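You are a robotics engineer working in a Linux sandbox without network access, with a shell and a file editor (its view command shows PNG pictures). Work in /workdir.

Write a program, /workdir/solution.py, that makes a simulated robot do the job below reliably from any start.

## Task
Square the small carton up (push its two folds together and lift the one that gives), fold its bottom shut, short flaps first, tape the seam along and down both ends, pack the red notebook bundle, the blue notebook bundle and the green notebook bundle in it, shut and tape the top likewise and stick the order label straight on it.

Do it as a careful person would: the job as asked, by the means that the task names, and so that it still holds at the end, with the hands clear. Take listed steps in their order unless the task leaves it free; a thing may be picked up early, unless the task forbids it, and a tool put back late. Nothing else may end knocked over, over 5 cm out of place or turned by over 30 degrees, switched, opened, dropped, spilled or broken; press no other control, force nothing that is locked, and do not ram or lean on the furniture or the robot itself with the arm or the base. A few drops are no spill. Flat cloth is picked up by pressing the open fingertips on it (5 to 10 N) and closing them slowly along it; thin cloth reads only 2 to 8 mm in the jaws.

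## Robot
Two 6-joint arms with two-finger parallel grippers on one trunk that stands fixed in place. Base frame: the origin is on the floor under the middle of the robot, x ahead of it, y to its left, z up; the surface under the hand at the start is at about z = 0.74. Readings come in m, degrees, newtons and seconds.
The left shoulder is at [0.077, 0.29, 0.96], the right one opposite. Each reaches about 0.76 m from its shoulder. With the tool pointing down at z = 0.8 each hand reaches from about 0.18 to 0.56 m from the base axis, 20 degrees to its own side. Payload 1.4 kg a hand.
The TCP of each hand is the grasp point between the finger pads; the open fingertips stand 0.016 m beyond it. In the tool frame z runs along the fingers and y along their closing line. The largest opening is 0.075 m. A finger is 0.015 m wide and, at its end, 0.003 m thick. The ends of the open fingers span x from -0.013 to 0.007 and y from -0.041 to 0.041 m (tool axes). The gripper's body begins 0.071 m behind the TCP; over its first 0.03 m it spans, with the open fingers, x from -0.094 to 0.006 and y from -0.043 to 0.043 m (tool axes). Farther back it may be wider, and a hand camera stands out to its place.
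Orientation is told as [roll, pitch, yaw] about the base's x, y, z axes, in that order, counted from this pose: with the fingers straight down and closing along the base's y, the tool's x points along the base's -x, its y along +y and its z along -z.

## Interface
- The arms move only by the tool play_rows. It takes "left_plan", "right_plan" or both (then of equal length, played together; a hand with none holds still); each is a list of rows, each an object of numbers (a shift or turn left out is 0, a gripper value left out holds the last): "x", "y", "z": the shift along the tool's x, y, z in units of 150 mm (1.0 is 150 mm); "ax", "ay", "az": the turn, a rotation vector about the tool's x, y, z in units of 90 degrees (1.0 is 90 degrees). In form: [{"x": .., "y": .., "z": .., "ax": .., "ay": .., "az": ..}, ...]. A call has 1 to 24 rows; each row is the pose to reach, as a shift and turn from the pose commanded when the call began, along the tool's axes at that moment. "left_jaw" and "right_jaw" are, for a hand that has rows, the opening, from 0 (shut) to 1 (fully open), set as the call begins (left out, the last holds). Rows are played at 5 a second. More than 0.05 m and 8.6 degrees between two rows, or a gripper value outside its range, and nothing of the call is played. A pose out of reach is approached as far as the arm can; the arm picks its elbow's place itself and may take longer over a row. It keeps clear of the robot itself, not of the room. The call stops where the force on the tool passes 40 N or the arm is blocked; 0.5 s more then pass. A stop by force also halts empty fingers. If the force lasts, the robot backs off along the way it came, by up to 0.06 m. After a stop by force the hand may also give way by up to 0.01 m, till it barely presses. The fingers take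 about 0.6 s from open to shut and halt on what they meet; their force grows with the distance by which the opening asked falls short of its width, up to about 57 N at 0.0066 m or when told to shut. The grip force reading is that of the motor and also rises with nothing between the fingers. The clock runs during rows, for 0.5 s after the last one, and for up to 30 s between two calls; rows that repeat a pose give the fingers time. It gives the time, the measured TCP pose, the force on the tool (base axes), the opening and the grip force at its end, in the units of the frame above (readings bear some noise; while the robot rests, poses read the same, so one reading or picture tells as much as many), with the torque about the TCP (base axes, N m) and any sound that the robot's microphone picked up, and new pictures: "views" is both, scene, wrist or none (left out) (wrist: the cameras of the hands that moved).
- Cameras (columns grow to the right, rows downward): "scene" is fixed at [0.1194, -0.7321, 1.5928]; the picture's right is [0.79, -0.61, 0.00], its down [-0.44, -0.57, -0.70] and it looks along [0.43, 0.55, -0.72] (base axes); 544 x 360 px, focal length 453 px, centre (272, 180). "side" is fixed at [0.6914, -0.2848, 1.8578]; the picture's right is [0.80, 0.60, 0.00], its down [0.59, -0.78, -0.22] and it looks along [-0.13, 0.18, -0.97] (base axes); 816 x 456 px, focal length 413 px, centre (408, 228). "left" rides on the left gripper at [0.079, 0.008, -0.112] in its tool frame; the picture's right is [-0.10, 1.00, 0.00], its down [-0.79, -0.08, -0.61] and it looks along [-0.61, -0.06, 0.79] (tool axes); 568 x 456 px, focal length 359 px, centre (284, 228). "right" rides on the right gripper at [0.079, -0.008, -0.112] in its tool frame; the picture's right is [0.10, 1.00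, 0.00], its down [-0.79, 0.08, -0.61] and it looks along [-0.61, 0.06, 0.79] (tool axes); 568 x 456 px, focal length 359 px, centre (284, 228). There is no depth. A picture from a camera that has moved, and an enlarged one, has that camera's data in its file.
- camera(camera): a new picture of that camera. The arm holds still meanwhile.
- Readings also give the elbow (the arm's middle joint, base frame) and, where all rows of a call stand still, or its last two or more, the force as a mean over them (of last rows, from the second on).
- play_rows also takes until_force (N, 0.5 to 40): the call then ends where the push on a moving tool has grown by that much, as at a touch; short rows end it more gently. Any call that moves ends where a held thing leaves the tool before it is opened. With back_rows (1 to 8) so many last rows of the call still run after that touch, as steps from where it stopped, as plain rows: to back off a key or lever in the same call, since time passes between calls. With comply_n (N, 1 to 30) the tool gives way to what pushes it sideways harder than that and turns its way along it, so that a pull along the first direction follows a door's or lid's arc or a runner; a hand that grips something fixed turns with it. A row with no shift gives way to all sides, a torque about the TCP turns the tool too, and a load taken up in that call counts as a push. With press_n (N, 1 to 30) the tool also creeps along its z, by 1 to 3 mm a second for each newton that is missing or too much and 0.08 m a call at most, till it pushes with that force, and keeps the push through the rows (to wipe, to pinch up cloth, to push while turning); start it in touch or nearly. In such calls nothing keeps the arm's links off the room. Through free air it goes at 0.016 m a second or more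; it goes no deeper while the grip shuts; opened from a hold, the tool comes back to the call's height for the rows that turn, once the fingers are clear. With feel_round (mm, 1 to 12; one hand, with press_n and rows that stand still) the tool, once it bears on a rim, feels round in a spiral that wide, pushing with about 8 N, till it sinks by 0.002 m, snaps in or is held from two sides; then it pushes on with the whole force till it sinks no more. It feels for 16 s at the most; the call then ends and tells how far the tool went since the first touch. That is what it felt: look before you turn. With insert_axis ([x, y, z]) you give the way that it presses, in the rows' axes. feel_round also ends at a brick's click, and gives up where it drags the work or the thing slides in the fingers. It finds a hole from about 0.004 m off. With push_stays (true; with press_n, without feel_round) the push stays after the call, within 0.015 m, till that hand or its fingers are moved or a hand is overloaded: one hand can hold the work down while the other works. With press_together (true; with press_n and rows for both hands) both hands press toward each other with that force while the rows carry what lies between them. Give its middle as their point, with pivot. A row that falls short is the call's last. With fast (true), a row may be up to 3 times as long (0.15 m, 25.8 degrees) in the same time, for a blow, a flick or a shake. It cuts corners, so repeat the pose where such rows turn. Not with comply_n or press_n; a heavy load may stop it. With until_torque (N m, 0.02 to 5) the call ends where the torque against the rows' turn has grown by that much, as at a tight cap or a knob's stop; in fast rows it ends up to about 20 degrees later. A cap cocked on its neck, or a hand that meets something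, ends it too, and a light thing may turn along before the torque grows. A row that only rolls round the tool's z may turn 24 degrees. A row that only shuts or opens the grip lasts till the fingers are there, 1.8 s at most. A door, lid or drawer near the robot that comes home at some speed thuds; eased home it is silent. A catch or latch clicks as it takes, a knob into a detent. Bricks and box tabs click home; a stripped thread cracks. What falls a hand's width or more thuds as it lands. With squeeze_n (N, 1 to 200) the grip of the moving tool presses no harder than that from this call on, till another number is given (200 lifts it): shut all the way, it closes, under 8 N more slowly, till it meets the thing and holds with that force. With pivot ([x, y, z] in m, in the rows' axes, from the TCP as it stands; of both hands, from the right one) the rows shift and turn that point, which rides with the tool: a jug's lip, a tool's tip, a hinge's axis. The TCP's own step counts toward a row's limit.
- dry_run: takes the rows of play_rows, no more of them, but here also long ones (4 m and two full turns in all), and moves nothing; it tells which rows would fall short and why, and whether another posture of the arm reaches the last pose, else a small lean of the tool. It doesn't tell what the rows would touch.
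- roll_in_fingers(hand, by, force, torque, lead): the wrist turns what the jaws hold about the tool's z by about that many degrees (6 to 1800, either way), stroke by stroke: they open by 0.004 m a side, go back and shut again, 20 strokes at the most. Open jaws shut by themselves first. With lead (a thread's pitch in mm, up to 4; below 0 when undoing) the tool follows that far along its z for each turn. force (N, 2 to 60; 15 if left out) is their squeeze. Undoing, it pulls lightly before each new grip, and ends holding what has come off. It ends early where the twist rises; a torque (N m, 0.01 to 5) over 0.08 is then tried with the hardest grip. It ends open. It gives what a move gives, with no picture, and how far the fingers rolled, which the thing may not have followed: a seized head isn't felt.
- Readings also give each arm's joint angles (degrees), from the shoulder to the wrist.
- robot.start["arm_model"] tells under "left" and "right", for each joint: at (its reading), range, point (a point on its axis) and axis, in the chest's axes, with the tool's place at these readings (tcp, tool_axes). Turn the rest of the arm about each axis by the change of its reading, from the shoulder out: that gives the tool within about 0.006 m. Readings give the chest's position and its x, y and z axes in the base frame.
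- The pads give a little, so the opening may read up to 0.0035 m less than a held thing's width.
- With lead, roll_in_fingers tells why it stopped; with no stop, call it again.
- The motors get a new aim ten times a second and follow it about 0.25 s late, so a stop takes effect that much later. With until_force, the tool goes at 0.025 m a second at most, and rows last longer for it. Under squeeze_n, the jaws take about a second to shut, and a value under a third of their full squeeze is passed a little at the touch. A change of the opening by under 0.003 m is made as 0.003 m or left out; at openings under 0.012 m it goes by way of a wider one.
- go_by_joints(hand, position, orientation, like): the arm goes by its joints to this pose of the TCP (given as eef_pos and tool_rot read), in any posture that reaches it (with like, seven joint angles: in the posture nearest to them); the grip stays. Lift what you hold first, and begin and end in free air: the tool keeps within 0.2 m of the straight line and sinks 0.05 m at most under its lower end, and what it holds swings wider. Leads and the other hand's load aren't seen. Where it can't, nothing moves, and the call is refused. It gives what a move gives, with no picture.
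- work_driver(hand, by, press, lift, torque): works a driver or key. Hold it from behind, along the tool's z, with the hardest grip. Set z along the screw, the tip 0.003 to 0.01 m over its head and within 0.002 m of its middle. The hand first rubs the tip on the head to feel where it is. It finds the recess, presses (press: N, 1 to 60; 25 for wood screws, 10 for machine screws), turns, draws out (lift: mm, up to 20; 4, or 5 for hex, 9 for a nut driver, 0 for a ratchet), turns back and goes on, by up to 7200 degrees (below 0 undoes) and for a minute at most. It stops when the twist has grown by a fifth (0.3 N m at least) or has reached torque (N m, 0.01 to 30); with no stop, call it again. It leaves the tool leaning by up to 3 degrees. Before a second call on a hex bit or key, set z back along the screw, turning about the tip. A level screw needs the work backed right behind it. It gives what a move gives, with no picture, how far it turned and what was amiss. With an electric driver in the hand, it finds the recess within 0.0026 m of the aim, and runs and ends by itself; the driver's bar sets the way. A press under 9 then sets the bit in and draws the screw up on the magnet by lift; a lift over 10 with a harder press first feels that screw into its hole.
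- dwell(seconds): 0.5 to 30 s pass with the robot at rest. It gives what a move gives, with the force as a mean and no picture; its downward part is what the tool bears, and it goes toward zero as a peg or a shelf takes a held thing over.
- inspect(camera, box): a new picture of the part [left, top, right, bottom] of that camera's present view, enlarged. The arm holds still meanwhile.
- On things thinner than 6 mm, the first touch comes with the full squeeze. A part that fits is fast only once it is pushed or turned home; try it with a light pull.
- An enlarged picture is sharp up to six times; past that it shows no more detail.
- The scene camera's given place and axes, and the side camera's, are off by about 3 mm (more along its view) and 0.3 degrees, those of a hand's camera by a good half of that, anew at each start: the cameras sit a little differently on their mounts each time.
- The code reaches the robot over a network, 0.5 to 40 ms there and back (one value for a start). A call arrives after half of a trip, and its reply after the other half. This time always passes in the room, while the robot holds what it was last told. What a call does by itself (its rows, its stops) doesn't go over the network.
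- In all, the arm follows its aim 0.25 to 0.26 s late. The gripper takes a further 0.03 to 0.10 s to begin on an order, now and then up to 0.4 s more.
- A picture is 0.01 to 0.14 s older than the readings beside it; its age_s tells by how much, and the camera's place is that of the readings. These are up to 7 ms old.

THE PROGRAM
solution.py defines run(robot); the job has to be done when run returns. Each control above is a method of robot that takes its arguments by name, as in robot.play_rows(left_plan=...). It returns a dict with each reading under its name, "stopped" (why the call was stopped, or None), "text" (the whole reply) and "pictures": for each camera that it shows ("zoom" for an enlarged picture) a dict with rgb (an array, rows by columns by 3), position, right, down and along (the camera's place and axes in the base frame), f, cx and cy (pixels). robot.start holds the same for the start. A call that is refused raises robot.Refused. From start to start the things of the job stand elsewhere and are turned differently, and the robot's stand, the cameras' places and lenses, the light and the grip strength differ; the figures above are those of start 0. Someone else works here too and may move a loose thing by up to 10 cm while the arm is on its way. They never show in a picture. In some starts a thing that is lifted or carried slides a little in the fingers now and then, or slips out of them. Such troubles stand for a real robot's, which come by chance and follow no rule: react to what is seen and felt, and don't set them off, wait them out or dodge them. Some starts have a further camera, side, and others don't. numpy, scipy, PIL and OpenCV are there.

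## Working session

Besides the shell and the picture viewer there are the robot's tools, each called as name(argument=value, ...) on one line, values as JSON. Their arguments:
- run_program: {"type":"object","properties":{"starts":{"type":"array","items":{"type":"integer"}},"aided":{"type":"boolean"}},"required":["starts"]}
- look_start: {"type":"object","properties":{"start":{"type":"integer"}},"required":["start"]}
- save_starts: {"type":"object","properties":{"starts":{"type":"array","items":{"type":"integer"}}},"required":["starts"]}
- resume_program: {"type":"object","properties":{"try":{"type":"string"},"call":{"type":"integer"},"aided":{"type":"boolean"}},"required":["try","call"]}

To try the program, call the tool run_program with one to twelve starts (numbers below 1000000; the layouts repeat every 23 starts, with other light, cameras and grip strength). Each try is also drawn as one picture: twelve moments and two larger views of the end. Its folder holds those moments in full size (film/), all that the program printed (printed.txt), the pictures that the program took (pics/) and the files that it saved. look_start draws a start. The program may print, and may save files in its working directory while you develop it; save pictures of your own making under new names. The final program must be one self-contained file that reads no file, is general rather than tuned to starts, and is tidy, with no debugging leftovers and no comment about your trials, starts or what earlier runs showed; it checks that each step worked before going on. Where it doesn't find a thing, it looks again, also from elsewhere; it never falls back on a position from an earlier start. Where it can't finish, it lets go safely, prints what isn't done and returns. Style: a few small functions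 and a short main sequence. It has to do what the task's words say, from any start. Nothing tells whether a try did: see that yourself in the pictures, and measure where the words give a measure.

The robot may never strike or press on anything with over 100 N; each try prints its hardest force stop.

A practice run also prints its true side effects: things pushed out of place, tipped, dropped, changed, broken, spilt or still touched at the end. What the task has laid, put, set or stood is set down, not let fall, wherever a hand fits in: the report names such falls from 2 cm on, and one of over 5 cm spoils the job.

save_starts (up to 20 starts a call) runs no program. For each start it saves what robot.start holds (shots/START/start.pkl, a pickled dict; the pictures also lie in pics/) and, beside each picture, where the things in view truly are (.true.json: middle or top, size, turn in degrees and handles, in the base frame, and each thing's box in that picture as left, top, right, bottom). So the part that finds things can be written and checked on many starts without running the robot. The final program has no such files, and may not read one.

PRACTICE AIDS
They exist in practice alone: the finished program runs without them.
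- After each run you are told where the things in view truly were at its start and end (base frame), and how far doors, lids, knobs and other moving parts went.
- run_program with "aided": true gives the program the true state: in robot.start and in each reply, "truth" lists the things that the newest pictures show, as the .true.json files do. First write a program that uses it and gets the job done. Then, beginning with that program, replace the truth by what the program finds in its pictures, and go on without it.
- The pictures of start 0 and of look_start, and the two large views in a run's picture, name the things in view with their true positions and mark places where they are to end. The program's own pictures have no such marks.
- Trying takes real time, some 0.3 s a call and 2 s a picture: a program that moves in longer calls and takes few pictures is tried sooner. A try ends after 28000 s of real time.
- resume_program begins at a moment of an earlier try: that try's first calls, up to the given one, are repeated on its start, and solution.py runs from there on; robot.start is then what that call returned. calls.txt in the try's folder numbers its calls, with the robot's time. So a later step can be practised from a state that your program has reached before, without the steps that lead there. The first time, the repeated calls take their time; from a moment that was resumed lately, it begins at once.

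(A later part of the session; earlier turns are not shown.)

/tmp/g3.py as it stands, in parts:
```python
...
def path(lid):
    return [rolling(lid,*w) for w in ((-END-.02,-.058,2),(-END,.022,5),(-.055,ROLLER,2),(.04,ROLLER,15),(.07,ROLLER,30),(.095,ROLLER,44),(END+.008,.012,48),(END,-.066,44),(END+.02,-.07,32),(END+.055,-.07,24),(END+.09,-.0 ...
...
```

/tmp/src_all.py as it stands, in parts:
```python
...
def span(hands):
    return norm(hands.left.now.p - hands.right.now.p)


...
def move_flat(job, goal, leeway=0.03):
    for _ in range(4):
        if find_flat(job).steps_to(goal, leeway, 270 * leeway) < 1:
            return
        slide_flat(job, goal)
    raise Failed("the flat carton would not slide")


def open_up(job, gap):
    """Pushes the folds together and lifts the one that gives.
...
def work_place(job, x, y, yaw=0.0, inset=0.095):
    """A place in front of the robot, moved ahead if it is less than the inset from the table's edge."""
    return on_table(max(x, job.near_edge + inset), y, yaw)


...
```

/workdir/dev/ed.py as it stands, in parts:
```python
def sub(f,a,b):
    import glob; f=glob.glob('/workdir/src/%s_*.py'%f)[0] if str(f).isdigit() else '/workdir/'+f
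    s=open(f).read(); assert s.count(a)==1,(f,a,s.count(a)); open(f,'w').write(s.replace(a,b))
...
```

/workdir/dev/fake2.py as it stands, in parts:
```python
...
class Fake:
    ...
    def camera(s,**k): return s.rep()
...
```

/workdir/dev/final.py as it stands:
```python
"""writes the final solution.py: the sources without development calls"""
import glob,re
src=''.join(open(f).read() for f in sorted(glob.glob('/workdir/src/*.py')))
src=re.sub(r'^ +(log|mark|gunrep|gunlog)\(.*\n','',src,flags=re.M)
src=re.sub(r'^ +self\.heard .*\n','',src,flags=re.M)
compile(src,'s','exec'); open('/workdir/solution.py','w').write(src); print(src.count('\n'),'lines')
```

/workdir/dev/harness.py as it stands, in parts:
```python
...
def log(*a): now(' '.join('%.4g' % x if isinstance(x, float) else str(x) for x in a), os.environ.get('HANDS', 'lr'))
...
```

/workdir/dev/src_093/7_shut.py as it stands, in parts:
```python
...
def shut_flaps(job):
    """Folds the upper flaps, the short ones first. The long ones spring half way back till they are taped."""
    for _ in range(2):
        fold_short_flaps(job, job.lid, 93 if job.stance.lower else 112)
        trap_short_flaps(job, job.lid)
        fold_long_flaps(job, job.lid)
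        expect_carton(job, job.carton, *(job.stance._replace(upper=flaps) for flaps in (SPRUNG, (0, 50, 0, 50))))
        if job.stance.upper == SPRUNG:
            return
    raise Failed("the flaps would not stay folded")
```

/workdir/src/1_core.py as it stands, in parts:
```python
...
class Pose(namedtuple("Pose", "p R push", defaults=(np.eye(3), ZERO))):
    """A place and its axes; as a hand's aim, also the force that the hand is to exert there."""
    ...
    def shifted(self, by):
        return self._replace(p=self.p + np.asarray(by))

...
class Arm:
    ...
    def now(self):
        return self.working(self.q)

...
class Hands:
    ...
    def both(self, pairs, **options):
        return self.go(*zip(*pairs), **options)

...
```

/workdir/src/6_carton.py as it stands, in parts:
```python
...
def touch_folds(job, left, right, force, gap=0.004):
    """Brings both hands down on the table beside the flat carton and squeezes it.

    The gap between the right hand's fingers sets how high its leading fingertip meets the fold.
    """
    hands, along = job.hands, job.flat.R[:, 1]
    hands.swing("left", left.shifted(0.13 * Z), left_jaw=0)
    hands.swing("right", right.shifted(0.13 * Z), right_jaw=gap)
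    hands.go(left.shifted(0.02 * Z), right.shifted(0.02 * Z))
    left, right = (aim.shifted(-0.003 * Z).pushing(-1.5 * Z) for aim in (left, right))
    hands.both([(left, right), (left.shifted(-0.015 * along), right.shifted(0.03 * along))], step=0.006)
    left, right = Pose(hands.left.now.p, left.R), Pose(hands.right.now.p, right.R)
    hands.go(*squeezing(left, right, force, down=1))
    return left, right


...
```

```bash
cd /workdir && ls runs/098_start202; cat runs/098_start202/log.txt | cut -c1-330; grep -n "def body" -A40 solution.py | head -80
```

```text
calls.txt
film
film.png
hist.pkl
log.txt
pics
printed.txt
solution.py
state_end.pkl
  fit_flat 166s [ 0.382 -0.214  1.5  ] 0.9575363917505466
  go 0.4663  [ 0.385 -0.21   0.746] (1.0, 0) l [ 0.362 -0.006  0.868] e[ 0.  1. -2.] F[ 4. -3.  0.] r [ 0.295 -0.425  1.062] e[0. 1. 0.] F[ 2. -2.  3.]
  go 0.422  [ 0.385 -0.21   0.746] (1.0, 0) l [ 0.362 -0.006  0.868] e[ 0.  1. -2.] F[ 4. -2.  0.] r [ 0.374 -0.428  0.872] e[ 1. -1.  2.] F[-3.  4.  2.]
  go 0.4206  [ 0.385 -0.21   0.746] (1.0, 0) l [ 0.362 -0.008  0.762] e[ 0. -0.  2.] F[0. 1. 4.] r [ 0.373 -0.428  0.761] e[-0. -1.  1.] F[-2.  2.  4.]
  go 0.4152  [ 0.385 -0.21   0.746] (1.0, 0) l [ 0.356 -0.007  0.742] e[-6. 16.  5.] F[-6. 13. 13.] r [ 0.378 -0.421  0.75 ] e[  6. -24.  13.] F[ -1. -11.   8.]
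  go 0.3694  [ 0.384 -0.194  0.746] (-1.0, 0) l [ 0.358 -0.028  0.755] e[  2. -22.  13.] F[ 3. -2. -4.] r [ 0.37  -0.398  0.752] e[-8. 24.  2.] F[-2.  2.  2.]
0.2 0.3608  [ 0.384 -0.193  0.746] (-1.0, 0) l [ 0.357 -0.031  0.756] e[  1. -24.  14.] F[ 3. -1. -2.] r [ 0.366 -0.392  0.759] e[-12.  29.   2.] F[ 1. -1. -3.]
0.4 0.3562  [ 0.384 -0.193  0.746] (-1.0, 0) l [ 0.357 -0.032  0.756] e[  0. -25.  14.] F[ 3. -0. -2.] r [ 0.365 -0.388  0.768] e[-13.  33.   4.] F[ 1. -2. -3.]
0.6 0.3492  [ 0.384 -0.193  0.746] (-1.0, 0) l [ 0.355 -0.034  0.757] e[ -1. -27.  15.] F[ 1. -0. -2.] r [ 0.365 -0.382  0.778] e[-13.  38.   7.] F[ 1. -3. -2.]
0.8 0.3459  [ 0.384 -0.193  0.746] (-1.0, 0) l [ 0.355 -0.034  0.758] e[ -1. -27.  16.] F[ 2.  0. -2.] r [ 0.364 -0.379  0.783] e[-14.  40.   5.] F[ 0. -1. -2.]
1 0.3428  [ 0.384 -0.193  0.746] (-1.0, 0) l [ 0.355 -0.036  0.759] e[ -2. -29.  17.] F[ 1.  1. -1.] r [ 0.368 -0.377  0.793] e[-10.  40.   8.] F[ 2. -3. -2.]
1977:def body(job):
1978-    hands=job.hands; move_flat(job,work_place(job, 0.385, -0.22, inset=0.05),.04); flat=job.flat
1979-    go=hands.go
1980-    def go2(*a,**k): r=go(*a,**k); log('  go',span(hands)); return r
1981-    hands.go=go2
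1982-    left, right = touch_folds(job, flat @ Pose(np.array([-0.015, 0.207, 0]), pointing(-32, 0, 15)),
1983-                              flat @ Pose(np.array([-0.015, -0.213, 0]), pointing(45, 0, -20)), 6, .008)
1984-    del hands.go
1985-    TAP.camera(camera='left');TAP.camera(camera='right')
1986-    for t in (.2,.4,.6,.8,1):
1987-        lift=.035*t; backing, lifting = squeezing(left, right.shifted(flat.R @ [0, 3.3 * lift ** 2, lift]), 6+2*t,1-t)
1988-        hands.go(backing.pushing(backing.push * (X + Y) - (1+t) * Z), lifting, step=0.006); log(t,span(hands)); TAP.camera(camera='left');TAP.camera(camera='right')
```

```bash
cd /workdir && cat dev/ed.py dev/b.py; cat dev/sum.sh; for s in 148 153 145 146; do grep -n -E "^(8|12|16) |slid" runs/097_start$s/log.txt | cut -c1-200; echo; done
```

```text
def sub(f,a,b):
    import glob; f=glob.glob('/workdir/src/%s_*.py'%f)[0] if str(f).isdigit() else '/workdir/'+f
    s=open(f).read(); assert s.count(a)==1,(f,a,s.count(a)); open(f,'w').write(s.replace(a,b))
def put(text):
    """replaces top-level functions/classes of the same name"""
    import glob,re
    for blk in re.split(r'\n\n\n(?=def |class )',text.strip('\n')):
        name=re.match(r'(?:def|class) (\w+)',blk).group(1); hit=0
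        for f in glob.glob('/workdir/src/*.py'):
            s=open(f).read(); m=re.search(r'^(?:def|class) %s\b.*?(?=\n\n\n|\n?\Z)'%name,s,re.S|re.M)
            if m: open(f,'w').write(s[:m.start()]+blk+s[m.end():]); hit=1; last=(f,blk)
        if not hit:
            s=open(last[0]).read(); open(last[0],'w').write(s.replace(last[1],last[1]+'\n\n\n'+blk)); last=(last[0],blk)
def drop(*names):
    import glob,re
    for f in glob.glob('/workdir/src/*.py'):
        s=open(f).read()
        for name in names: s=re.sub(r'\n\n\n(?:def|class) %s\b.*?(?=\n\n\n|\n?\Z)'%name,'',s,flags=re.S)
        open(f,'w').write(s)
"""b.py [run mark] < body : writes the dev solution.py and runs the kinematic stand-in (env START, V, NOFAKE)"""
import sys,glob,pickle,os,subprocess
res=None; st=os.environ.get('START','2')
if len(sys.argv)>1:
    d=glob.glob('/workdir/runs/'+sys.argv[1]+('*' if '_' not in sys.argv[1] else ''))[0]; st=d.split('start')[1]; res=d+'/state_%s.pkl'%(sys.argv[2] if len(sys.argv)>2 else 'end')
    t=pickle.load(open(res,'rb'))[0]; L=[l.split() for l in open(d+'/calls.txt') if l[0].isdigit()]
    print('resume',os.path.basename(d),[l[0] for l in L if float(l[1])<=t+.15][-1])
src=''.join(open(f).read() for f in sorted(glob.glob('/workdir/src/*.py')))
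open('/workdir/solution.py','w').write(src+open('/workdir/dev/harness.py').read()+'RESUME = %r\n'%res+sys.stdin.read())
if not os.environ.get('NOFAKE'): subprocess.run(['python3','/workdir/dev/fake2.py',str(int(st)%23)])
#!/bin/bash
# sum.sh runnumber [extra regex]: notes of each start
for d in /workdir/runs/$1_*; do echo "## ${d##*start} $(grep '^==' $d/log.txt | tail -1 | cut -c4-)"; grep -E "^tape|NOTE|slipped|missed|FAILED${2:+|$2}" $d/log.txt | grep -v 'heard snap' | sed -E 's/(rip,? ?)+//g; s/ (kbf|lw|lbf)=.*//; s/ None.*//; s/  +/ /g' | cut -c1-${W:-170} | awk '{k=$3 $4 $5 $6} k!=p{print} {p=k}'; done
20:slide 0.3895 [8, 2]  [ 0.4   -0.155  0.747] (-4.0, 0) l [0.31  0.045 0.742] e[-4. -7. -0.] F[ 1.  1. -1.] r [ 0.301 -0.344  0.746] e[-3. 10.  1.] F[-3.  1.  1.]
21:slid 0.3844  [ 0.385 -0.216  0.748] (0.0, 1) l [ 0.291 -0.023  0.747] e[ -2. -10.   4.] F[ 4. -1. -4.] r [ 0.296 -0.408  0.747] e[-2. 12.  3.] F[-3.  1.  1.]
27:8 -0.02537  [ 0.385 -0.198  0.746] None l [ 0.356 -0.037  0.758] e[ -3. -30.  16.] F[ 1.  0. -2.] r [ 0.366 -0.377  0.791] e[-11.  40.  10.] F[ 0. -1. -2.]
28:12 -0.06059  [ 0.385 -0.198  0.746] None l [ 0.352 -0.056  0.771] e[ -7. -49.  29.] F[ 3. -2. -3.] r [ 0.364 -0.36   0.8  ] e[-13.  56.  19.] F[-1. -1.  0.]
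29:16 -0.09966  [ 0.385 -0.198  0.746] None l [ 0.347 -0.076  0.788] e[-12. -69.  46.] F[ 4. -2. -3.] r [ 0.358 -0.342  0.81 ] e[-18.  73.  24.] F[ 1. -2. -1.]
30:12 -0.08034  [ 0.385 -0.198  0.746] None l [ 0.353 -0.065  0.782] e[ -7. -58.  40.] F[-1. -1.  2.] r [ 0.364 -0.345  0.841] e[-13.  54.  14.] F[ 3. -4. -2.]
32:8 -0.00147  [ 0.382 -0.191  0.76 ] (-2.0, 4) l [0.362 0.005 0.744] e[-10. -10.   1.] F[ 2.  5. -1.] r [ 0.362 -0.385  0.775] e[-0.  7. -5.] F[  2. -11.  -3.]
33:12 -0.002961 lw=13 [ 0.383 -0.19   0.762] (-1.0, 0) l [0.361 0.005 0.743] e[-11.  -9.   1.] F[ 5.  9. -1.] r [ 0.363 -0.383  0.777] e[ 1. 10. -3.] F[  0. -11.   1.]
34:16 -0.004934 lw=14 [ 0.382 -0.189  0.764] (-1.0, 0) l [0.36  0.005 0.743] e[-12.  -9.   1.] F[-1. 18.  1.] r [ 0.364 -0.381  0.781] e[ 1. 10. -4.] F[ -0. -16.   1.]
35:12 -0.01703 lw=33 [ 0.381 -0.178  0.788] (-1.0, 0) l [0.359 0.005 0.743] e[-13.  -9.   1.] F[ 0.  9. -1.] r [ 0.364 -0.36   0.828] e[ 0. 15.  2.] F[  2. -13.   3.]

12:slide 0.3854 [0, 0]  [ 0.435 -0.273  0.746] None l [ 0.339 -0.087  0.746] e[ -0. -11.   3.] F[ 6. -4. -4.] r [ 0.338 -0.472  0.747] e[-6. 15.  1.] F[-2.  1.  2.]
13:slid 0.3869  [ 0.39  -0.211  0.747] None l [ 0.291 -0.023  0.747] e[  1. -11.   4.] F[ 3. -2. -1.] r [ 0.293 -0.409  0.749] e[-1. 14.  3.] F[-5.  0.  1.]
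24:8 -0.04292  [ 0.388 -0.183  0.747] (-1.0, 1) l [ 0.366 -0.036  0.754] e[ -4. -26.  13.] F[ 3. -1. -2.] r [ 0.373 -0.385  0.785] e[-5. 35.  4.] F[ 2. -1.  0.]
25:12 -0.08769  [ 0.388 -0.182  0.746] (-1.0, 0) l [ 0.36  -0.058  0.767] e[-10. -47.  26.] F[-2.  2. -1.] r [ 0.366 -0.361  0.799] e[-12.  59.  19.] F[ 1. -1. -0.]
26:16 -0.1282  [ 0.388 -0.182  0.746] (-1.0, 0) l [ 0.358 -0.078  0.785] e[-12. -67.  44.] F[ 1. -0. -1.] r [ 0.363 -0.341  0.809] e[-16.  77.  23.] F[ 1. -2. -0.]
27:12 -0.1099  [ 0.388 -0.182  0.746] (-1.0, 0) l [ 0.363 -0.066  0.778] e[ -7. -56.  37.] F[-1. -1. -1.] r [ 0.366 -0.343  0.837] e[-13.  59.  11.] F[ 2. -2. -2.]
29:8 -0.0008978  [ 0.385 -0.174  0.762] None l [0.367 0.013 0.743] e[ -6. -10.   3.] F[ 4.  6. -1.] r [ 0.371 -0.378  0.777] e[ 2.  8. -4.] F[-0. -7. -1.]
30:12 -0.001981 lw=8 [ 0.385 -0.172  0.762] None l [0.366 0.014 0.744] e[-7. -9.  3.] F[ 4.  8. -1.] r [ 0.372 -0.376  0.778] e[ 4. 10. -2.] F[  1. -14.  -1.]
31:16 -0.005023 lw=15 [ 0.386 -0.171  0.764] None l [0.366 0.014 0.744] e[-7. -9.  3.] F[ 4. 15. -0.] r [ 0.373 -0.373  0.783] e[ 5. 12. -2.] F[  2. -19.   1.]
32:12 -0.01546 lw=32 [ 0.385 -0.162  0.786] None l [0.365 0.015 0.743] e[-8. -8.  2.] F[ 2. 12.  0.] r [ 0.373 -0.354  0.826] e[ 3. 15.  1.] F[  2. -15.   2.]

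21:slide 0.3896 [6, 0]  [ 0.49  -0.148  0.747] (1.0, 0) l [0.463 0.046 0.745] e[ 0. -3.  1.] F[ 5.  1. -2.] r [ 0.474 -0.344  0.744] e[-3.  8.  0.] F[-8.  1.  2.]
22:slid 0.3925  [ 0.401 -0.213  0.747] (0.0, 0) l [ 0.363 -0.019  0.747] e[ 0. -3.  2.] F[ 6.  2. -0.] r [ 0.382 -0.411  0.745] e[16.  5.  2.] F[ 8. -6. -2.]
28:8 -0.002097  [ 0.392 -0.21   0.76 ] (0.0, 4) l [ 0.37  -0.015  0.748] e[-9. -8.  3.] F[ 3.  5. -1.] r [ 0.378 -0.408  0.776] e[ 0.  8. -5.] F[ -1. -10.  -0.]
29:12 -0.002356  [ 0.392 -0.21   0.762] (0.0, 4) l [ 0.369 -0.015  0.748] e[-9. -8.  3.] F[ 2. 10. -0.] r [ 0.377 -0.408  0.777] e[-0.  8. -4.] F[  2. -14.  -2.]
30:16 -0.00693 lw=14 [ 0.392 -0.209  0.764] (0.0, 0) l [ 0.369 -0.016  0.748] e[-10.  -9.   3.] F[ 2. 16. -0.] r [ 0.378 -0.404  0.781] e[ 0. 11. -5.] F[ -0. -17.   0.]
31:12 -0.01888 lw=34 [ 0.391 -0.197  0.788] (0.0, 0) l [ 0.368 -0.014  0.748] e[-10.  -7.   2.] F[ 1. 12. -1.] r [ 0.379 -0.382  0.83 ] e[ 1. 17.  4.] F[  1. -13.   3.]

20:slide 0.3879 [0, 0]  [ 0.421 -0.173  0.747] (-8.0, 0) l [0.419 0.021 0.745] e[-2. -7.  1.] F[1. 2. 1.] r [ 0.374 -0.365  0.743] e[-1.  6.  1.] F[-3.  1.  1.]
21:slid 0.3868  [ 0.388 -0.211  0.747] (0.0, 0) l [ 0.357 -0.02   0.746] e[-2. -7.  3.] F[2. 2. 0.] r [ 0.368 -0.407  0.743] e[-1.  8.  0.] F[-5.  0. -0.]
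27:8 -0.001312  [ 0.386 -0.206  0.762] (1.0, 5) l [ 0.356 -0.015  0.745] e[ -8. -11.   3.] F[ 2.  4. -0.] r [ 0.374 -0.404  0.776] e[ 0.  9. -4.] F[-1. -5. -0.]
28:12 -0.001896  [ 0.386 -0.205  0.762] (1.0, 4) l [ 0.356 -0.015  0.746] e[ -8. -11.   3.] F[ 5.  7. -3.] r [ 0.374 -0.403  0.776] e[ 0. 10. -4.] F[  2. -14.  -1.]
29:16 -0.006173 lw=15 [ 0.386 -0.203  0.764] (2.0, 0) l [ 0.354 -0.014  0.745] e[ -9. -10.   3.] F[ 2. 15. -2.] r [ 0.375 -0.397  0.782] e[ 1. 14. -3.] F[  3. -20.  -1.]
30:12 -0.01613 lw=32 [ 0.385 -0.193  0.786] (2.0, 0) l [ 0.354 -0.013  0.745] e[-10.  -9.   3.] F[ 4.  9. -3.] r [ 0.374 -0.38   0.826] e[ 1. 16.  1.] F[  2. -13.   2.]
```

```bash
cd /workdir && python3 - <<'E'
import sys; sys.path.insert(0,'dev')
from ed import *
sub(6,'''    hands.both([(left, right), (left.shifted(-0.015 * along), right.shifted(0.03 * along))], step=0.006)
    left, right = Pose(hands.left.now.p, left.R), Pose(hands.right.now.p, right.R)
''','''    for _ in range(2):
        hands.both([(left, right), (left.shifted(-0.015 * along), right.shifted(0.025 * along))], step=0.006)
        left, right = Pose(hands.left.now.p, left.R), Pose(hands.right.now.p, right.R)
''')
E
NOFAKE=1 python3 dev/b.py 097_start202 slid <<'E'
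def body(job):
    hands=job.hands; move_flat(job,work_place(job, 0.385, -0.22, inset=0.05),.04); flat=job.flat
    go=hands.go
    def go2(*a,**k):
        r=go(*a,**k); log('  go',span(hands))
        if hands.left.now.p[2]<0.755: TAP.camera(camera='left')
        return r
    hands.go=go2
    print(open_up(job,.008))
E
```

```text
resume 097_start202 115
```

resume_program(try="097_start202", call=115, aided=true)

```text
start 202: the program crashed; ended at 186 s after 23 calls; force stops 0; side effects: order carton is still touched; order carton right is still touched; order carton back is still touched; order carton left is still touched; picture: runs/099_start202/film.png
truly, at the start (base frame, m): small carton middle [0.37, -0.079, 0.742], turned -97.0 degrees; notebook bundle middle [0.525, 0.337, 0.786], turned -83.0 degrees; small carton inside top [0.32, -0.073, 0.823], turned -97.0 degrees; notebook bundle middle [0.405, 0.162, 0.786], turned -46.0 degrees; notebook bundle middle [0.361, 0.326, 0.786], turned -76.0 degrees; order label middle [0.625, 0.206, 0.815], turned -98.0 degrees; small carton left bottom flap middle [0.281, -0.038, 0.748], turned to 0.0 degrees (shut 90.0, open 0.0); small carton front bottom flap middle [0.274, -0.068, 0.742], turned to 0.0 degrees (shut 90.0, open 0.0); small carton left wall middle [0.373, -0.049, 0.748], turned to 2.0 degrees (shut 90.0, open 0.0); small carton back bottom flap middle [0.255, -0.227, 0.751], turned to 0.0 degrees (shut 90.0, open 0.0); small carton back wall middle [0.351, -0.238, 0.751], turned to 178.0 degrees (shut 90.0, open 0.0); small carton left top flap middle [0.465, -0.06, 0.748], turned to 0.0 degrees (shut 90.0, open 0.0); small carton right bottom flap middle [0.256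, -0.257, 0.745], turned to -0.0 degrees (shut 90.0, open 0.0); small carton front top flap middle [0.465, -0.09, 0.742], turned to 0.0 degrees (shut 90.0, open 0.0); small carton right wall middle [0.347, -0.268, 0.745], turned to 2.0 degrees (shut 90.0, open 0.0); small carton back top flap middle [0.447, -0.249, 0.751], turned to 0.0 degrees (shut 90.0, open 0.0)
truly, at the end (base frame, m): small carton middle [0.381, -0.126, 0.742], turned -87.0 degrees; notebook bundle middle [0.525, 0.337, 0.786], turned -83.0 degrees; small carton inside top [0.331, -0.128, 0.823], turned -87.0 degrees; notebook bundle middle [0.4, 0.191, 0.786], turned -90.0 degrees; notebook bundle middle [0.361, 0.326, 0.786], turned -76.0 degrees; order label middle [0.625, 0.206, 0.815], turned -98.0 degrees; small carton left wall middle [0.378, -0.083, 0.787], turned to 31.1 degrees (shut 90.0, open 0.0); small carton right wall middle [0.391, -0.305, 0.783], turned to 31.1 degrees (shut 90.0, open 0.0); small carton left bottom flap middle [0.286, -0.089, 0.787], turned to -0.0 degrees (shut 90.0, open 0.0); small carton right bottom flap middle [0.299, -0.31, 0.783], turned to -0.0 degrees (shut 90.0, open 0.0); small carton back wall middle [0.389, -0.262, 0.828], turned to 148.9 degrees (shut 90.0, open 0.0); small carton front bottom flap middle [0.285, -0.131, 0.742], turned to 0.0 degrees (shut 90.0, open 0.0); small carton left top flap middle [0.471, -0.078, 0.787], turned to -0.0 degrees (shut 90.0, open 0.0); small carton back bottom flap middle [0.293, -0.268, 0.828], turned to -0.0 degrees (shut 90.0, open 0.0); small carton back top flap middle [0.485, -0.256, 0.828], turned to -0.0 degrees (shut 90.0, open 0.0); small carton front top flap middle [0.477, -0.12, 0.742],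 turned to 0.0 degrees (shut 90.0, open 0.0)
truly, parts that move: small carton left bottom flap turns from 90 (shut) to 0 (open) degrees: 0 at the start, 0 to 0 on the way, -0 at the end; small carton front bottom flap turns from 90 (shut) to 0 (open) degrees: 0 at the start, 0 to 0 on the way, 0 at the end; small carton left wall turns from 90 (shut) to 0 (open) degrees: 2 at the start, 2 to 31.1 on the way, 31.1 at the end; small carton back bottom flap turns from 90 (shut) to 0 (open) degrees: 0 at the start, 0 to 0 on the way, -0 at the end; small carton back wall turns from 90 (shut) to 0 (open) degrees: 178 at the start, 148.9 to 178 on the way, 148.9 at the end; small carton left top flap turns from 90 (shut) to 0 (open) degrees: 0 at the start, 0 to 0 on the way, -0 at the end; small carton right bottom flap turns from 90 (shut) to 0 (open) degrees: -0 at the start, -0 to -0 on the way, -0 at the end; small carton front top flap turns from 90 (shut) to 0 (open) degrees: 0 at the start, 0 to 0 on the way, 0 at the end
Traceback (most recent call last):
  File "solution.py", line 1899, in run
    mark('end'); sys.stdout = out
    ~~~~^^^^^^^
  File "solution.py", line 1916, in mark
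    thaw(pickle.loads(pickle.dumps(freeze(JOB))))
                      ~~~~~~~~~~~~^^^^^^^^^^^^^
AttributeError: Can't get local object 'body.<locals>.go2'
```

```bash
cd /workdir && cat runs/099_start202/log.txt | cut -c1-330; ls runs/099_start202/pics
```

```text
  fit_flat 166s [ 0.382 -0.214  1.5  ] 0.9577585485133984
  go 0.4652  [ 0.385 -0.21   0.746] (1.0, 0) l [ 0.362 -0.007  0.868] e[ 0.  0. -2.] F[ 5. -4. -0.] r [ 0.295 -0.424  1.062] e[-0.  2. -0.] F[ 2. -2.  3.]
  go 0.4212  [ 0.385 -0.21   0.746] (1.0, 0) l [ 0.362 -0.007  0.868] e[ 0.  0. -2.] F[ 3. -2. -0.] r [ 0.373 -0.428  0.872] e[ 0. -1.  2.] F[-1.  1. -0.]
  go 0.4217  [ 0.385 -0.21   0.746] (1.0, 0) l [ 0.363 -0.007  0.762] e[ 1. -0.  2.] F[ 2. -1.  2.] r [ 0.373 -0.429  0.761] e[-0. -2.  1.] F[-1.  1.  3.]
  go 0.4157  [ 0.385 -0.21   0.746] (1.0, 0) l [ 0.356 -0.007  0.742] e[-6. 15.  5.] F[-5. 11. 13.] r [ 0.376 -0.422  0.75 ] e[  4. -20.  13.] F[ -1. -11.   7.]
  go 0.3929  [ 0.385 -0.207  0.746] (1.0, 0) l [ 0.356 -0.016  0.743] e[-1.  6.  0.] F[-2.  5.  3.] r [ 0.379 -0.408  0.75 ] e[  3. -11.   0.] F[ 1. -7.  0.]
  go 0.3956  [ 0.385 -0.207  0.746] (2.0, 0) l [ 0.357 -0.016  0.743] e[2. 1. 1.] F[ 3.  4. -1.] r [ 0.381 -0.41   0.75 ] e[ 2. -2.  0.] F[-3. -2.  3.]
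  go 0.3945  [ 0.387 -0.206  0.76 ] (3.0, 4) l [ 0.356 -0.016  0.743] e[-0.  1.  0.] F[3. 7. 1.] r [ 0.387 -0.407  0.778] e[ 8. -3. -7.] F[  3. -12.  -2.]
8 -0.00106  [ 0.387 -0.206  0.76 ] (3.0, 4) l [ 0.356 -0.016  0.743] e[-0.  1.  0.] F[3. 7. 1.] r [ 0.387 -0.407  0.778] e[ 8. -3. -7.] F[  3. -12.  -2.]
  go 0.3933 lw=12 [ 0.386 -0.204  0.761] (3.0, 0) l [ 0.355 -0.015  0.743] e[-1.  2.  0.] F[ 3. 13.  0.] r [ 0.387 -0.405  0.781] e[ 8. -0. -5.] F[  2. -16.  -0.]
12 -0.002273 lw=12 [ 0.386 -0.204  0.761] (3.0, 0) l [ 0.355 -0.015  0.743] e[-1.  2.  0.] F[ 3. 13.  0.] r [ 0.387 -0.405  0.781] e[ 8. -0. -5.] F[  2. -16.  -0.]
  go 0.39 lw=13 [ 0.386 -0.203  0.763] (3.0, 0) l [ 0.354 -0.015  0.743] e[-2.  1.  0.] F[ 6. 15. -0.] r [ 0.388 -0.402  0.783] e[ 9.  1. -7.] F[  2. -20.   1.]
16 -0.005585 lw=13 [ 0.386 -0.203  0.763] (3.0, 0) l [ 0.354 -0.015  0.743] e[-2.  1.  0.] F[ 6. 15. -0.] r [ 0.388 -0.402  0.783] e[ 9.  1. -7.] F[  2. -20.   1.]
  go 0.3803 lw=30 [ 0.385 -0.194  0.784] (3.0, 0) l [ 0.353 -0.015  0.743] e[-3.  1.  0.] F[ 2. 12.  1.] r [ 0.388 -0.384  0.828] e[ 9.  3. -3.] F[  2. -15.   4.]
12 -0.01526 lw=31 [ 0.385 -0.194  0.785] (3.0, 0) l [ 0.353 -0.015  0.743] e[-3.  1.  0.] F[ 2. 12.  1.] r [ 0.388 -0.384  0.828] e[ 9.  3. -3.] F[  2. -15.   4.]
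0.01355222089921626
141_right.json
141_right.png
143_left.json
143_left.png
145_right.json
145_right.png
146_zoom.json
146_zoom.png
147_zoom.json
147_zoom.png
153_left.json
153_left.png
155_left.json
155_left.png
157_left.json
157_left.png
160_left.json
160_left.png
162_left.json
162_left.png
164_left.json
164_left.png
166_left.json
166_left.png
```

```bash
cd /workdir && python3 dev/final.py && cp solution.py dev/final_100.py && rm -rf dev/src_100 && cp -r src dev/src_100
```

```text
1810 lines
```

run_program(starts=[300,301,302,303,304,305,306,307,308,309,310,311])

```text
start 300: the program ran to its end; ended at 1085 s after 715 calls; force stops 0; side effects: none; picture: runs/100_start300/film.png
truly, at the start (base frame, m): notebook bundle middle [0.402, 0.023, 0.786], turned -100.0 degrees; small carton inside top [0.408, -0.133, 0.823], turned -105.0 degrees; notebook bundle middle [0.393, 0.126, 0.786], turned 112.0 degrees; notebook bundle middle [0.475, 0.261, 0.786], turned 50.0 degrees; order label middle [0.559, 0.101, 0.815], turned -71.0 degrees; small carton front bottom flap middle [0.363, -0.121, 0.742], turned to 0.0 degrees (shut 90.0, open 0.0); small carton left bottom flap middle [0.374, -0.093, 0.748], turned to 0.0 degrees (shut 90.0, open 0.0); small carton back bottom flap middle [0.322, -0.276, 0.751], turned to 0.0 degrees (shut 90.0, open 0.0); small carton left wall middle [0.464, -0.116, 0.748], turned to 2.0 degrees (shut 90.0, open 0.0); small carton right bottom flap middle [0.318, -0.306, 0.745], turned to -0.0 degrees (shut 90.0, open 0.0); small carton back wall middle [0.415, -0.3, 0.751], turned to 178.0 degrees (shut 90.0, open 0.0); small carton right wall middle [0.408, -0.33, 0.745], turned to 2.0 degrees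 (shut 90.0, open 0.0); small carton left top flap middle [0.553, -0.14, 0.748], turned to 0.0 degrees (shut 90.0, open 0.0); small carton front top flap middle [0.549, -0.17, 0.742], turned to 0.0 degrees (shut 90.0, open 0.0); label feeder middle [0.583, 0.109, 0.777], turned -71.0 degrees; small carton back top flap middle [0.509, -0.325, 0.751], turned to 0.0 degrees (shut 90.0, open 0.0)
truly, at the end (base frame, m): small carton middle [0.487, -0.223, 0.797], turned -81.0 degrees; notebook bundle middle [0.416, -0.289, 0.793], turned -82.0 degrees; notebook bundle middle [0.4, -0.235, 0.79], turned 100.0 degrees; notebook bundle middle [0.395, -0.183, 0.793], turned 99.0 degrees; order label middle [0.439, -0.233, 0.855], turned -170.0 degrees; small carton right top flap middle [0.417, -0.309, 0.849], turned to 89.9 degrees (shut 90.0, open 0.0); small carton back top flap middle [0.366, -0.247, 0.853], turned to 90.2 degrees (shut 90.0, open 0.0); small carton right wall middle [0.425, -0.349, 0.797], turned to 88.4 degrees (shut 90.0, open 0.0); small carton back wall middle [0.326, -0.254, 0.797], turned to 91.6 degrees (shut 90.0, open 0.0); small carton front top flap middle [0.447, -0.229, 0.853], turned to 90.2 degrees (shut 90.0, open 0.0); red tape gun middle [0.477, -0.546, 0.769], turned 23.0 degrees; small carton left top flap middle [0.396, -0.168, 0.849], turned to 89.9 degrees (shut 90.0, open 0.0); small carton back bottom flap middle [0.366, -0.247, 0.742], turned to 90.0 degrees (shut 90.0, open 0.0); label feeder middle [0.583, 0.109, 0.777], turned -71.0 degrees; small carton front bottom flap middle [0.447, -0.229, 0.742], turned to 90.0 degrees (shut 90.0, open 0.0); small carton left wall middle [0.388, -0.128, 0.797], turned to 88.4 degrees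 (shut 90.0, open 0.0)
truly, parts that move: small carton front bottom flap turns from 90 (shut) to 0 (open) degrees: 0 at the start, -0.1 to 90.3 on the way, 90 at the end; small carton left bottom flap turns from 90 (shut) to 0 (open) degrees: 0 at the start, 0 to 117.1 on the way, 89.7 at the end; small carton back bottom flap turns from 90 (shut) to 0 (open) degrees: 0 at the start, 0 to 90.3 on the way, 90 at the end; small carton left wall turns from 90 (shut) to 0 (open) degrees: 2 at the start, 2 to 135 on the way, 88.4 at the end; small carton right bottom flap turns from 90 (shut) to 0 (open) degrees: -0 at the start, -0 to 115.8 on the way, 89.7 at the end; small carton back wall turns from 90 (shut) to 0 (open) degrees: 178 at the start, 45 to 178 on the way, 91.6 at the end; small carton right wall turns from 90 (shut) to 0 (open) degrees: 2 at the start, 2 to 135 on the way, 88.4 at the end; small carton left top flap turns from 90 (shut) to 0 (open) degrees: 0 at the start, 0 to 95.6 on the way, 89.9 at the end
The carton is packed, taped and labelled.

start 301: the program ran to its end; ended at 1076 s after 697 calls; force stops 0; side effects: none; picture: runs/100_start301/film.png
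truly, at the start (base frame, m): small carton middle [0.435, -0.145, 0.742], turned -90.0 degrees; notebook bundle middle [0.307, 0.012, 0.786], turned 97.0 degrees; small carton inside top [0.385, -0.145, 0.823], turned -90.0 degrees; notebook bundle middle [0.405, 0.132, 0.786], turned -90.0 degrees; notebook bundle middle [0.492, 0.283, 0.786], turned 27.0 degrees; order label middle [0.59, 0.1, 0.815], turned -90.0 degrees; small carton left bottom flap middle [0.343, -0.115, 0.748], turned to 0.0 degrees (shut 90.0, open 0.0); small carton front bottom flap middle [0.339, -0.145, 0.742], turned to 0.0 degrees (shut 90.0, open 0.0); small carton left wall middle [0.435, -0.115, 0.748], turned to 2.0 degrees (shut 90.0, open 0.0); small carton back bottom flap middle [0.339, -0.305, 0.751], turned to 0.0 degrees (shut 90.0, open 0.0); small carton right bottom flap middle [0.342, -0.335, 0.745], turned to -0.0 degrees (shut 90.0, open 0.0); small carton left top flap middle [0.527, -0.115, 0.748], turned to 0.0 degrees (shut 90.0, open 0.0); small carton back wall middle [0.435, -0.305, 0.751], turned to 178.0 degrees (shut 90.0, open 0.0); small carton front top flap middle [0.531, -0.145, 0.742], turned to 0.0 degrees (shut 90.0, open 0.0); label feeder middle [0.616, 0.1, 0.777], turned -90.0 degrees; small carton right wall middle [0.435, -0.335, 0.745], turned to 2.0 degrees (shut 90.0, open 0.0)
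truly, at the end (base frame, m): small carton middle [0.492, -0.225, 0.797], turned -77.0 degrees; notebook bundle middle [0.426, -0.297, 0.793], turned 102.0 degrees; small carton inside top [0.412, -0.244, 0.748], turned -77.0 degrees; notebook bundle middle [0.408, -0.246, 0.79], turned -74.0 degrees; order label middle [0.437, -0.24, 0.855], turned -168.0 degrees; small carton right top flap middle [0.428, -0.315, 0.849], turned to 89.9 degrees (shut 90.0, open 0.0); small carton back top flap middle [0.373, -0.257, 0.853], turned to 90.2 degrees (shut 90.0, open 0.0); small carton right wall middle [0.438, -0.355, 0.797], turned to 88.3 degrees (shut 90.0, open 0.0); small carton back wall middle [0.334, -0.267, 0.797], turned to 91.7 degrees (shut 90.0, open 0.0); small carton front top flap middle [0.452, -0.234, 0.853], turned to 90.2 degrees (shut 90.0, open 0.0); red tape gun middle [0.466, -0.568, 0.769], turned 11.0 degrees; small carton left top flap middle [0.397, -0.176, 0.849], turned to 89.9 degrees (shut 90.0, open 0.0); small carton back bottom flap middle [0.373, -0.257, 0.742], turned to 90.0 degrees (shut 90.0, open 0.0); small carton front bottom flap middle [0.452, -0.234, 0.742], turned to 90.0 degrees (shut 90.0, open 0.0); small carton left wall middle [0.386, -0.137, 0.797], turned to 88.3 degrees (shut 90.0, open 0.0); small carton left bottom flap middle [0.397, -0.176, 0.745], turned to 89.7 degrees (shut 90.0, open 0.0)
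truly, parts that move: small carton left bottom flap turns from 90 (shut) to 0 (open) degrees: 0 at the start, 0 to 117.2 on the way, 89.7 at the end; small carton front bottom flap turns from 90 (shut) to 0 (open) degrees: 0 at the start, 0 to 90.3 on the way, 90 at the end; small carton left wall turns from 90 (shut) to 0 (open) degrees: 2 at the start, 2 to 135 on the way, 88.3 at the end; small carton back bottom flap turns from 90 (shut) to 0 (open) degrees: 0 at the start, 0 to 90.3 on the way, 90 at the end; small carton right bottom flap turns from 90 (shut) to 0 (open) degrees: -0 at the start, -0 to 117.3 on the way, 89.7 at the end; small carton left top flap turns from 90 (shut) to 0 (open) degrees: 0 at the start, -0.3 to 95.5 on the way, 89.9 at the end; small carton back wall turns from 90 (shut) to 0 (open) degrees: 178 at the start, 45 to 178 on the way, 91.7 at the end; small carton front top flap turns from 90 (shut) to 0 (open) degrees: 0 at the start, -1 to 90.3 on the way, 90.2 at the end
The carton is packed, taped and labelled.

start 302: the program ran to its end; ended at 1085 s after 689 calls; force stops 0; side effects: none; picture: runs/100_start302/film.png
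truly, at the start (base frame, m): small carton middle [0.456, -0.177, 0.742], turned -93.0 degrees; notebook bundle middle [0.375, 0.051, 0.786], turned -70.0 degrees; small carton inside top [0.406, -0.175, 0.823], turned -93.0 degrees; notebook bundle middle [0.306, 0.208, 0.786], turned 155.0 degrees; notebook bundle middle [0.445, 0.23, 0.786], turned -161.0 degrees; order label middle [0.584, 0.155, 0.815], turned -55.0 degrees; small carton left bottom flap middle [0.365, -0.143, 0.748], turned to 0.0 degrees (shut 90.0, open 0.0); small carton front bottom flap middle [0.359, -0.173, 0.742], turned to 0.0 degrees (shut 90.0, open 0.0); small carton left wall middle [0.457, -0.147, 0.748], turned to 2.0 degrees (shut 90.0, open 0.0); small carton back bottom flap middle [0.352, -0.333, 0.751], turned to 0.0 degrees (shut 90.0, open 0.0); label feeder middle [0.605, 0.17, 0.777], turned -55.0 degrees; small carton left top flap middle [0.549, -0.151, 0.748], turned to 0.0 degrees (shut 90.0, open 0.0); small carton front top flap middle [0.552, -0.182, 0.742], turned to 0.0 degrees (shut 90.0, open 0.0); small carton back wall middle [0.448, -0.337, 0.751], turned to 178.0 degrees (shut 90.0, open 0.0)
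truly, at the end (base frame, m): small carton middle [0.492, -0.222, 0.797], turned -77.0 degrees; small carton inside top [0.413, -0.241, 0.748], turned -77.0 degrees; notebook bundle middle [0.409, -0.242, 0.79], turned 104.0 degrees; notebook bundle middle [0.394, -0.19, 0.793], turned -77.0 degrees; order label middle [0.443, -0.233, 0.855], turned -167.0 degrees; small carton right top flap middle [0.429, -0.312, 0.849], turned to 89.8 degrees (shut 90.0, open 0.0); small carton back top flap middle [0.374, -0.255, 0.853], turned to 90.1 degrees (shut 90.0, open 0.0); small carton right wall middle [0.439, -0.352, 0.797], turned to 88.4 degrees (shut 90.0, open 0.0); small carton back wall middle [0.334, -0.264, 0.797], turned to 91.6 degrees (shut 90.0, open 0.0); small carton front top flap middle [0.453, -0.231, 0.853], turned to 90.1 degrees (shut 90.0, open 0.0); red tape gun middle [0.476, -0.539, 0.769], turned 19.0 degrees; small carton left top flap middle [0.397, -0.173, 0.849], turned to 89.8 degrees (shut 90.0, open 0.0); small carton back bottom flap middle [0.374, -0.255, 0.742], turned to 90.0 degrees (shut 90.0, open 0.0); small carton front bottom flap middle [0.453, -0.231, 0.742], turned to 90.0 degrees (shut 90.0, open 0.0); label feeder middle [0.605, 0.17, 0.777], turned -55.0 degrees; small carton left wall middle [0.387, -0.134, 0.797], turned to 88.4 degrees (shut 90.0, open 0.0)
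truly, parts that move: small carton left bottom flap turns from 90 (shut) to 0 (open) degrees: 0 at the start, -0.5 to 117.5 on the way, 89.7 at the end; small carton front bottom flap turns from 90 (shut) to 0 (open) degrees: 0 at the start, 0 to 90.3 on the way, 90 at the end; small carton left wall turns from 90 (shut) to 0 (open) degrees: 2 at the start, 2 to 135 on the way, 88.4 at the end; small carton back bottom flap turns from 90 (shut) to 0 (open) degrees: 0 at the start, 0 to 90.3 on the way, 90 at the end; small carton left top flap turns from 90 (shut) to 0 (open) degrees: 0 at the start, 0 to 95.5 on the way, 89.8 at the end; small carton front top flap turns from 90 (shut) to 0 (open) degrees: 0 at the start, -0.6 to 90.3 on the way, 90.1 at the end; small carton back wall turns from 90 (shut) to 0 (open) degrees: 178 at the start, 45 to 178 on the way, 91.6 at the end; small carton back top flap turns from 90 (shut) to 0 (open) degrees: 0 at the start, -4.8 to 90.3 on the way, 90.1 at the end
The carton is packed, taped and labelled.

start 303: the program ran to its end; ended at 1235 s after 783 calls; force stops 0; side effects: none; picture: runs/100_start303/film.png
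truly, at the start (base frame, m): small carton middle [0.455, -0.148, 0.742], turned -94.0 degrees; notebook bundle middle [0.396, 0.149, 0.786], turned -160.0 degrees; small carton inside top [0.405, -0.145, 0.823], turned -94.0 degrees; notebook bundle middle [0.471, 0.311, 0.786], turned -107.0 degrees; notebook bundle middle [0.591, 0.198, 0.786], turned -87.0 degrees; order label middle [0.64, 0.1, 0.815], turned -90.0 degrees; small carton left bottom flap middle [0.364, -0.112, 0.748], turned to 0.0 degrees (shut 90.0, open 0.0); small carton front bottom flap middle [0.358, -0.142, 0.742], turned to 0.0 degrees (shut 90.0, open 0.0); small carton left wall middle [0.457, -0.118, 0.748], turned to 2.0 degrees (shut 90.0, open 0.0); small carton back bottom flap middle [0.348, -0.301, 0.751], turned to 0.0 degrees (shut 90.0, open 0.0); small carton back wall middle [0.444, -0.308, 0.751], turned to 178.0 degrees (shut 90.0, open 0.0); small carton left top flap middle [0.549, -0.124, 0.748], turned to 0.0 degrees (shut 90.0, open 0.0); small carton front top flap middle [0.551, -0.154, 0.742], turned to 0.0 degrees (shut 90.0, open 0.0); label feeder middle [0.666, 0.1, 0.777], turned -90.0 degrees; small carton back top flap middle [0.54, -0.314, 0.751], turned to 0.0 degrees (shut 90.0, open 0.0)
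truly, at the end (base frame, m): small carton middle [0.491, -0.222, 0.797], turned -79.0 degrees; notebook bundle middle [0.417, -0.29, 0.793], turned -80.0 degrees; small carton inside top [0.411, -0.238, 0.748], turned -79.0 degrees; notebook bundle middle [0.403, -0.236, 0.79], turned -80.0 degrees; notebook bundle middle [0.389, -0.189, 0.793], turned -79.0 degrees; order label middle [0.44, -0.235, 0.855], turned -170.0 degrees; small carton right top flap middle [0.425, -0.31, 0.849], turned to 89.9 degrees (shut 90.0, open 0.0); small carton back top flap middle [0.372, -0.251, 0.853], turned to 90.2 degrees (shut 90.0, open 0.0); small carton right wall middle [0.434, -0.35, 0.797], turned to 88.5 degrees (shut 90.0, open 0.0); small carton back wall middle [0.332, -0.259, 0.797], turned to 91.5 degrees (shut 90.0, open 0.0); small carton front top flap middle [0.452, -0.23, 0.853], turned to 90.2 degrees (shut 90.0, open 0.0); small carton left top flap middle [0.398, -0.171, 0.849], turned to 89.9 degrees (shut 90.0, open 0.0); small carton back bottom flap middle [0.372, -0.251, 0.742], turned to 90.0 degrees (shut 90.0, open 0.0); red tape gun middle [0.517, -0.564, 0.769], turned 10.0 degrees; small carton front bottom flap middle [0.452, -0.23, 0.742], turned to 90.0 degrees (shut 90.0, open 0.0); small carton left wall middle [0.389, -0.131, 0.797], turned to 88.5 degrees (shut 90.0, open 0.0)
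truly, parts that move: small carton left bottom flap turns from 90 (shut) to 0 (open) degrees: 0 at the start, 0 to 118.4 on the way, 89.7 at the end; small carton front bottom flap turns from 90 (shut) to 0 (open) degrees: 0 at the start, 0 to 90.3 on the way, 90 at the end; small carton left wall turns from 90 (shut) to 0 (open) degrees: 2 at the start, 2 to 135 on the way, 88.5 at the end; small carton back bottom flap turns from 90 (shut) to 0 (open) degrees: 0 at the start, 0 to 90.3 on the way, 90 at the end; small carton back wall turns from 90 (shut) to 0 (open) degrees: 178 at the start, 45 to 178 on the way, 91.5 at the end; small carton left top flap turns from 90 (shut) to 0 (open) degrees: 0 at the start, 0 to 95.5 on the way, 89.9 at the end; small carton front top flap turns from 90 (shut) to 0 (open) degrees: 0 at the start, -1.4 to 90.3 on the way, 90.2 at the end; small carton back top flap turns from 90 (shut) to 0 (open) degrees: 0 at the start, -4.7 to 90.3 on the way, 90.2 at the end
The carton is packed, taped and labelled.

start 304: the program ran to its end; ended at 1143 s after 738 calls; force stops 0; side effects: none; picture: runs/100_start304/film.png
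truly, at the start (base frame, m): small carton middle [0.47, -0.159, 0.742], turned -86.0 degrees; notebook bundle middle [0.351, 0.031, 0.786], turned 10.0 degrees; small carton inside top [0.421, -0.162, 0.823], turned -86.0 degrees; notebook bundle middle [0.39, 0.181, 0.786], turned -175.0 degrees; notebook bundle middle [0.502, 0.194, 0.786], turned -68.0 degrees; order label middle [0.552, 0.049, 0.815], turned -72.0 degrees; small carton left bottom flap middle [0.376, -0.135, 0.748], turned to 0.0 degrees (shut 90.0, open 0.0); small carton front bottom flap middle [0.374, -0.166, 0.742], turned to 0.0 degrees (shut 90.0, open 0.0); small carton left wall middle [0.468, -0.129, 0.748], turned to 2.0 degrees (shut 90.0, open 0.0); small carton back bottom flap middle [0.385, -0.325, 0.751], turned to 0.0 degrees (shut 90.0, open 0.0); small carton right bottom flap middle [0.391, -0.355, 0.745], turned to -0.0 degrees (shut 90.0, open 0.0); label feeder middle [0.576, 0.057, 0.777], turned -72.0 degrees; small carton back wall middle [0.482, -0.318, 0.751], turned to 178.0 degrees (shut 90.0, open 0.0); small carton left top flap middle [0.56, -0.122, 0.748], turned to 0.0 degrees (shut 90.0, open 0.0); small carton front top flap middle [0.566, -0.152, 0.742], turned to 0.0 degrees (shut 90.0, open 0.0); small carton right wall middle [0.484, -0.348, 0.745], turned to 2.0 degrees (shut 90.0, open 0.0)
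truly, at the end (base frame, m): small carton middle [0.492, -0.247, 0.797], turned -75.0 degrees; notebook bundle middle [0.428, -0.322, 0.793], turned 104.0 degrees; small carton inside top [0.413, -0.268, 0.748], turned -75.0 degrees; notebook bundle middle [0.41, -0.27, 0.79], turned -73.0 degrees; notebook bundle middle [0.395, -0.219, 0.793], turned -75.0 degrees; order label middle [0.44, -0.261, 0.855], turned -166.0 degrees; small carton right top flap middle [0.431, -0.34, 0.849], turned to 89.9 degrees (shut 90.0, open 0.0); small carton back top flap middle [0.374, -0.283, 0.853], turned to 90.2 degrees (shut 90.0, open 0.0); small carton right wall middle [0.442, -0.379, 0.797], turned to 88.4 degrees (shut 90.0, open 0.0); small carton back wall middle [0.335, -0.294, 0.797], turned to 91.6 degrees (shut 90.0, open 0.0); small carton front top flap middle [0.452, -0.258, 0.853], turned to 90.2 degrees (shut 90.0, open 0.0); small carton left top flap middle [0.396, -0.202, 0.849], turned to 89.9 degrees (shut 90.0, open 0.0); small carton back bottom flap middle [0.374, -0.283, 0.742], turned to 90.0 degrees (shut 90.0, open 0.0); small carton front bottom flap middle [0.452, -0.258, 0.742], turned to 90.0 degrees (shut 90.0, open 0.0); small carton left wall middle [0.384, -0.163, 0.797], turned to 88.4 degrees (shut 90.0, open 0.0); red tape gun middle [0.496, -0.648, 0.769], turned -6.0 degrees
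truly, parts that move: small carton left bottom flap turns from 90 (shut) to 0 (open) degrees: 0 at the start, 0 to 116.1 on the way, 89.7 at the end; small carton front bottom flap turns from 90 (shut) to 0 (open) degrees: 0 at the start, 0 to 90.3 on the way, 90 at the end; small carton left wall turns from 90 (shut) to 0 (open) degrees: 2 at the start, 2 to 135 on the way, 88.4 at the end; small carton back bottom flap turns from 90 (shut) to 0 (open) degrees: 0 at the start, 0 to 90.3 on the way, 90 at the end; small carton right bottom flap turns from 90 (shut) to 0 (open) degrees: -0 at the start, -0 to 114.9 on the way, 89.7 at the end; small carton back wall turns from 90 (shut) to 0 (open) degrees: 178 at the start, 45 to 178 on the way, 91.6 at the end; small carton left top flap turns from 90 (shut) to 0 (open) degrees: 0 at the start, 0 to 95.5 on the way, 89.9 at the end; small carton front top flap turns from 90 (shut) to 0 (open) degrees: 0 at the start, 0 to 90.3 on the way, 90.2 at the end
The carton is packed, taped and labelled.

start 305: the program ran to its end; ended at 1109 s after 724 calls; force stops 0; side effects: none; picture: runs/100_start305/film.png
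truly, at the start (base frame, m): small carton middle [0.435, -0.145, 0.742], turned -90.0 degrees; notebook bundle middle [0.331, 0.02, 0.786], turned 106.0 degrees; small carton inside top [0.385, -0.145, 0.823], turned -90.0 degrees; notebook bundle middle [0.458, 0.102, 0.786], turned -155.0 degrees; notebook bundle middle [0.408, 0.259, 0.786], turned -111.0 degrees; order label middle [0.59, 0.1, 0.815], turned -90.0 degrees; small carton left bottom flap middle [0.343, -0.115, 0.748], turned to 0.0 degrees (shut 90.0, open 0.0); small carton front bottom flap middle [0.339, -0.145, 0.742], turned to 0.0 degrees (shut 90.0, open 0.0); small carton left wall middle [0.435, -0.115, 0.748], turned to 2.0 degrees (shut 90.0, open 0.0); small carton back bottom flap middle [0.339, -0.305, 0.751], turned to 0.0 degrees (shut 90.0, open 0.0); small carton left top flap middle [0.527, -0.115, 0.748], turned to 0.0 degrees (shut 90.0, open 0.0); small carton back wall middle [0.435, -0.305, 0.751], turned to 178.0 degrees (shut 90.0, open 0.0); small carton front top flap middle [0.531, -0.145, 0.742], turned to 0.0 degrees (shut 90.0, open 0.0); label feeder middle [0.616, 0.1, 0.777], turned -90.0 degrees; small carton back top flap middle [0.531, -0.305, 0.751], turned to 0.0 degrees (shut 90.0, open 0.0)
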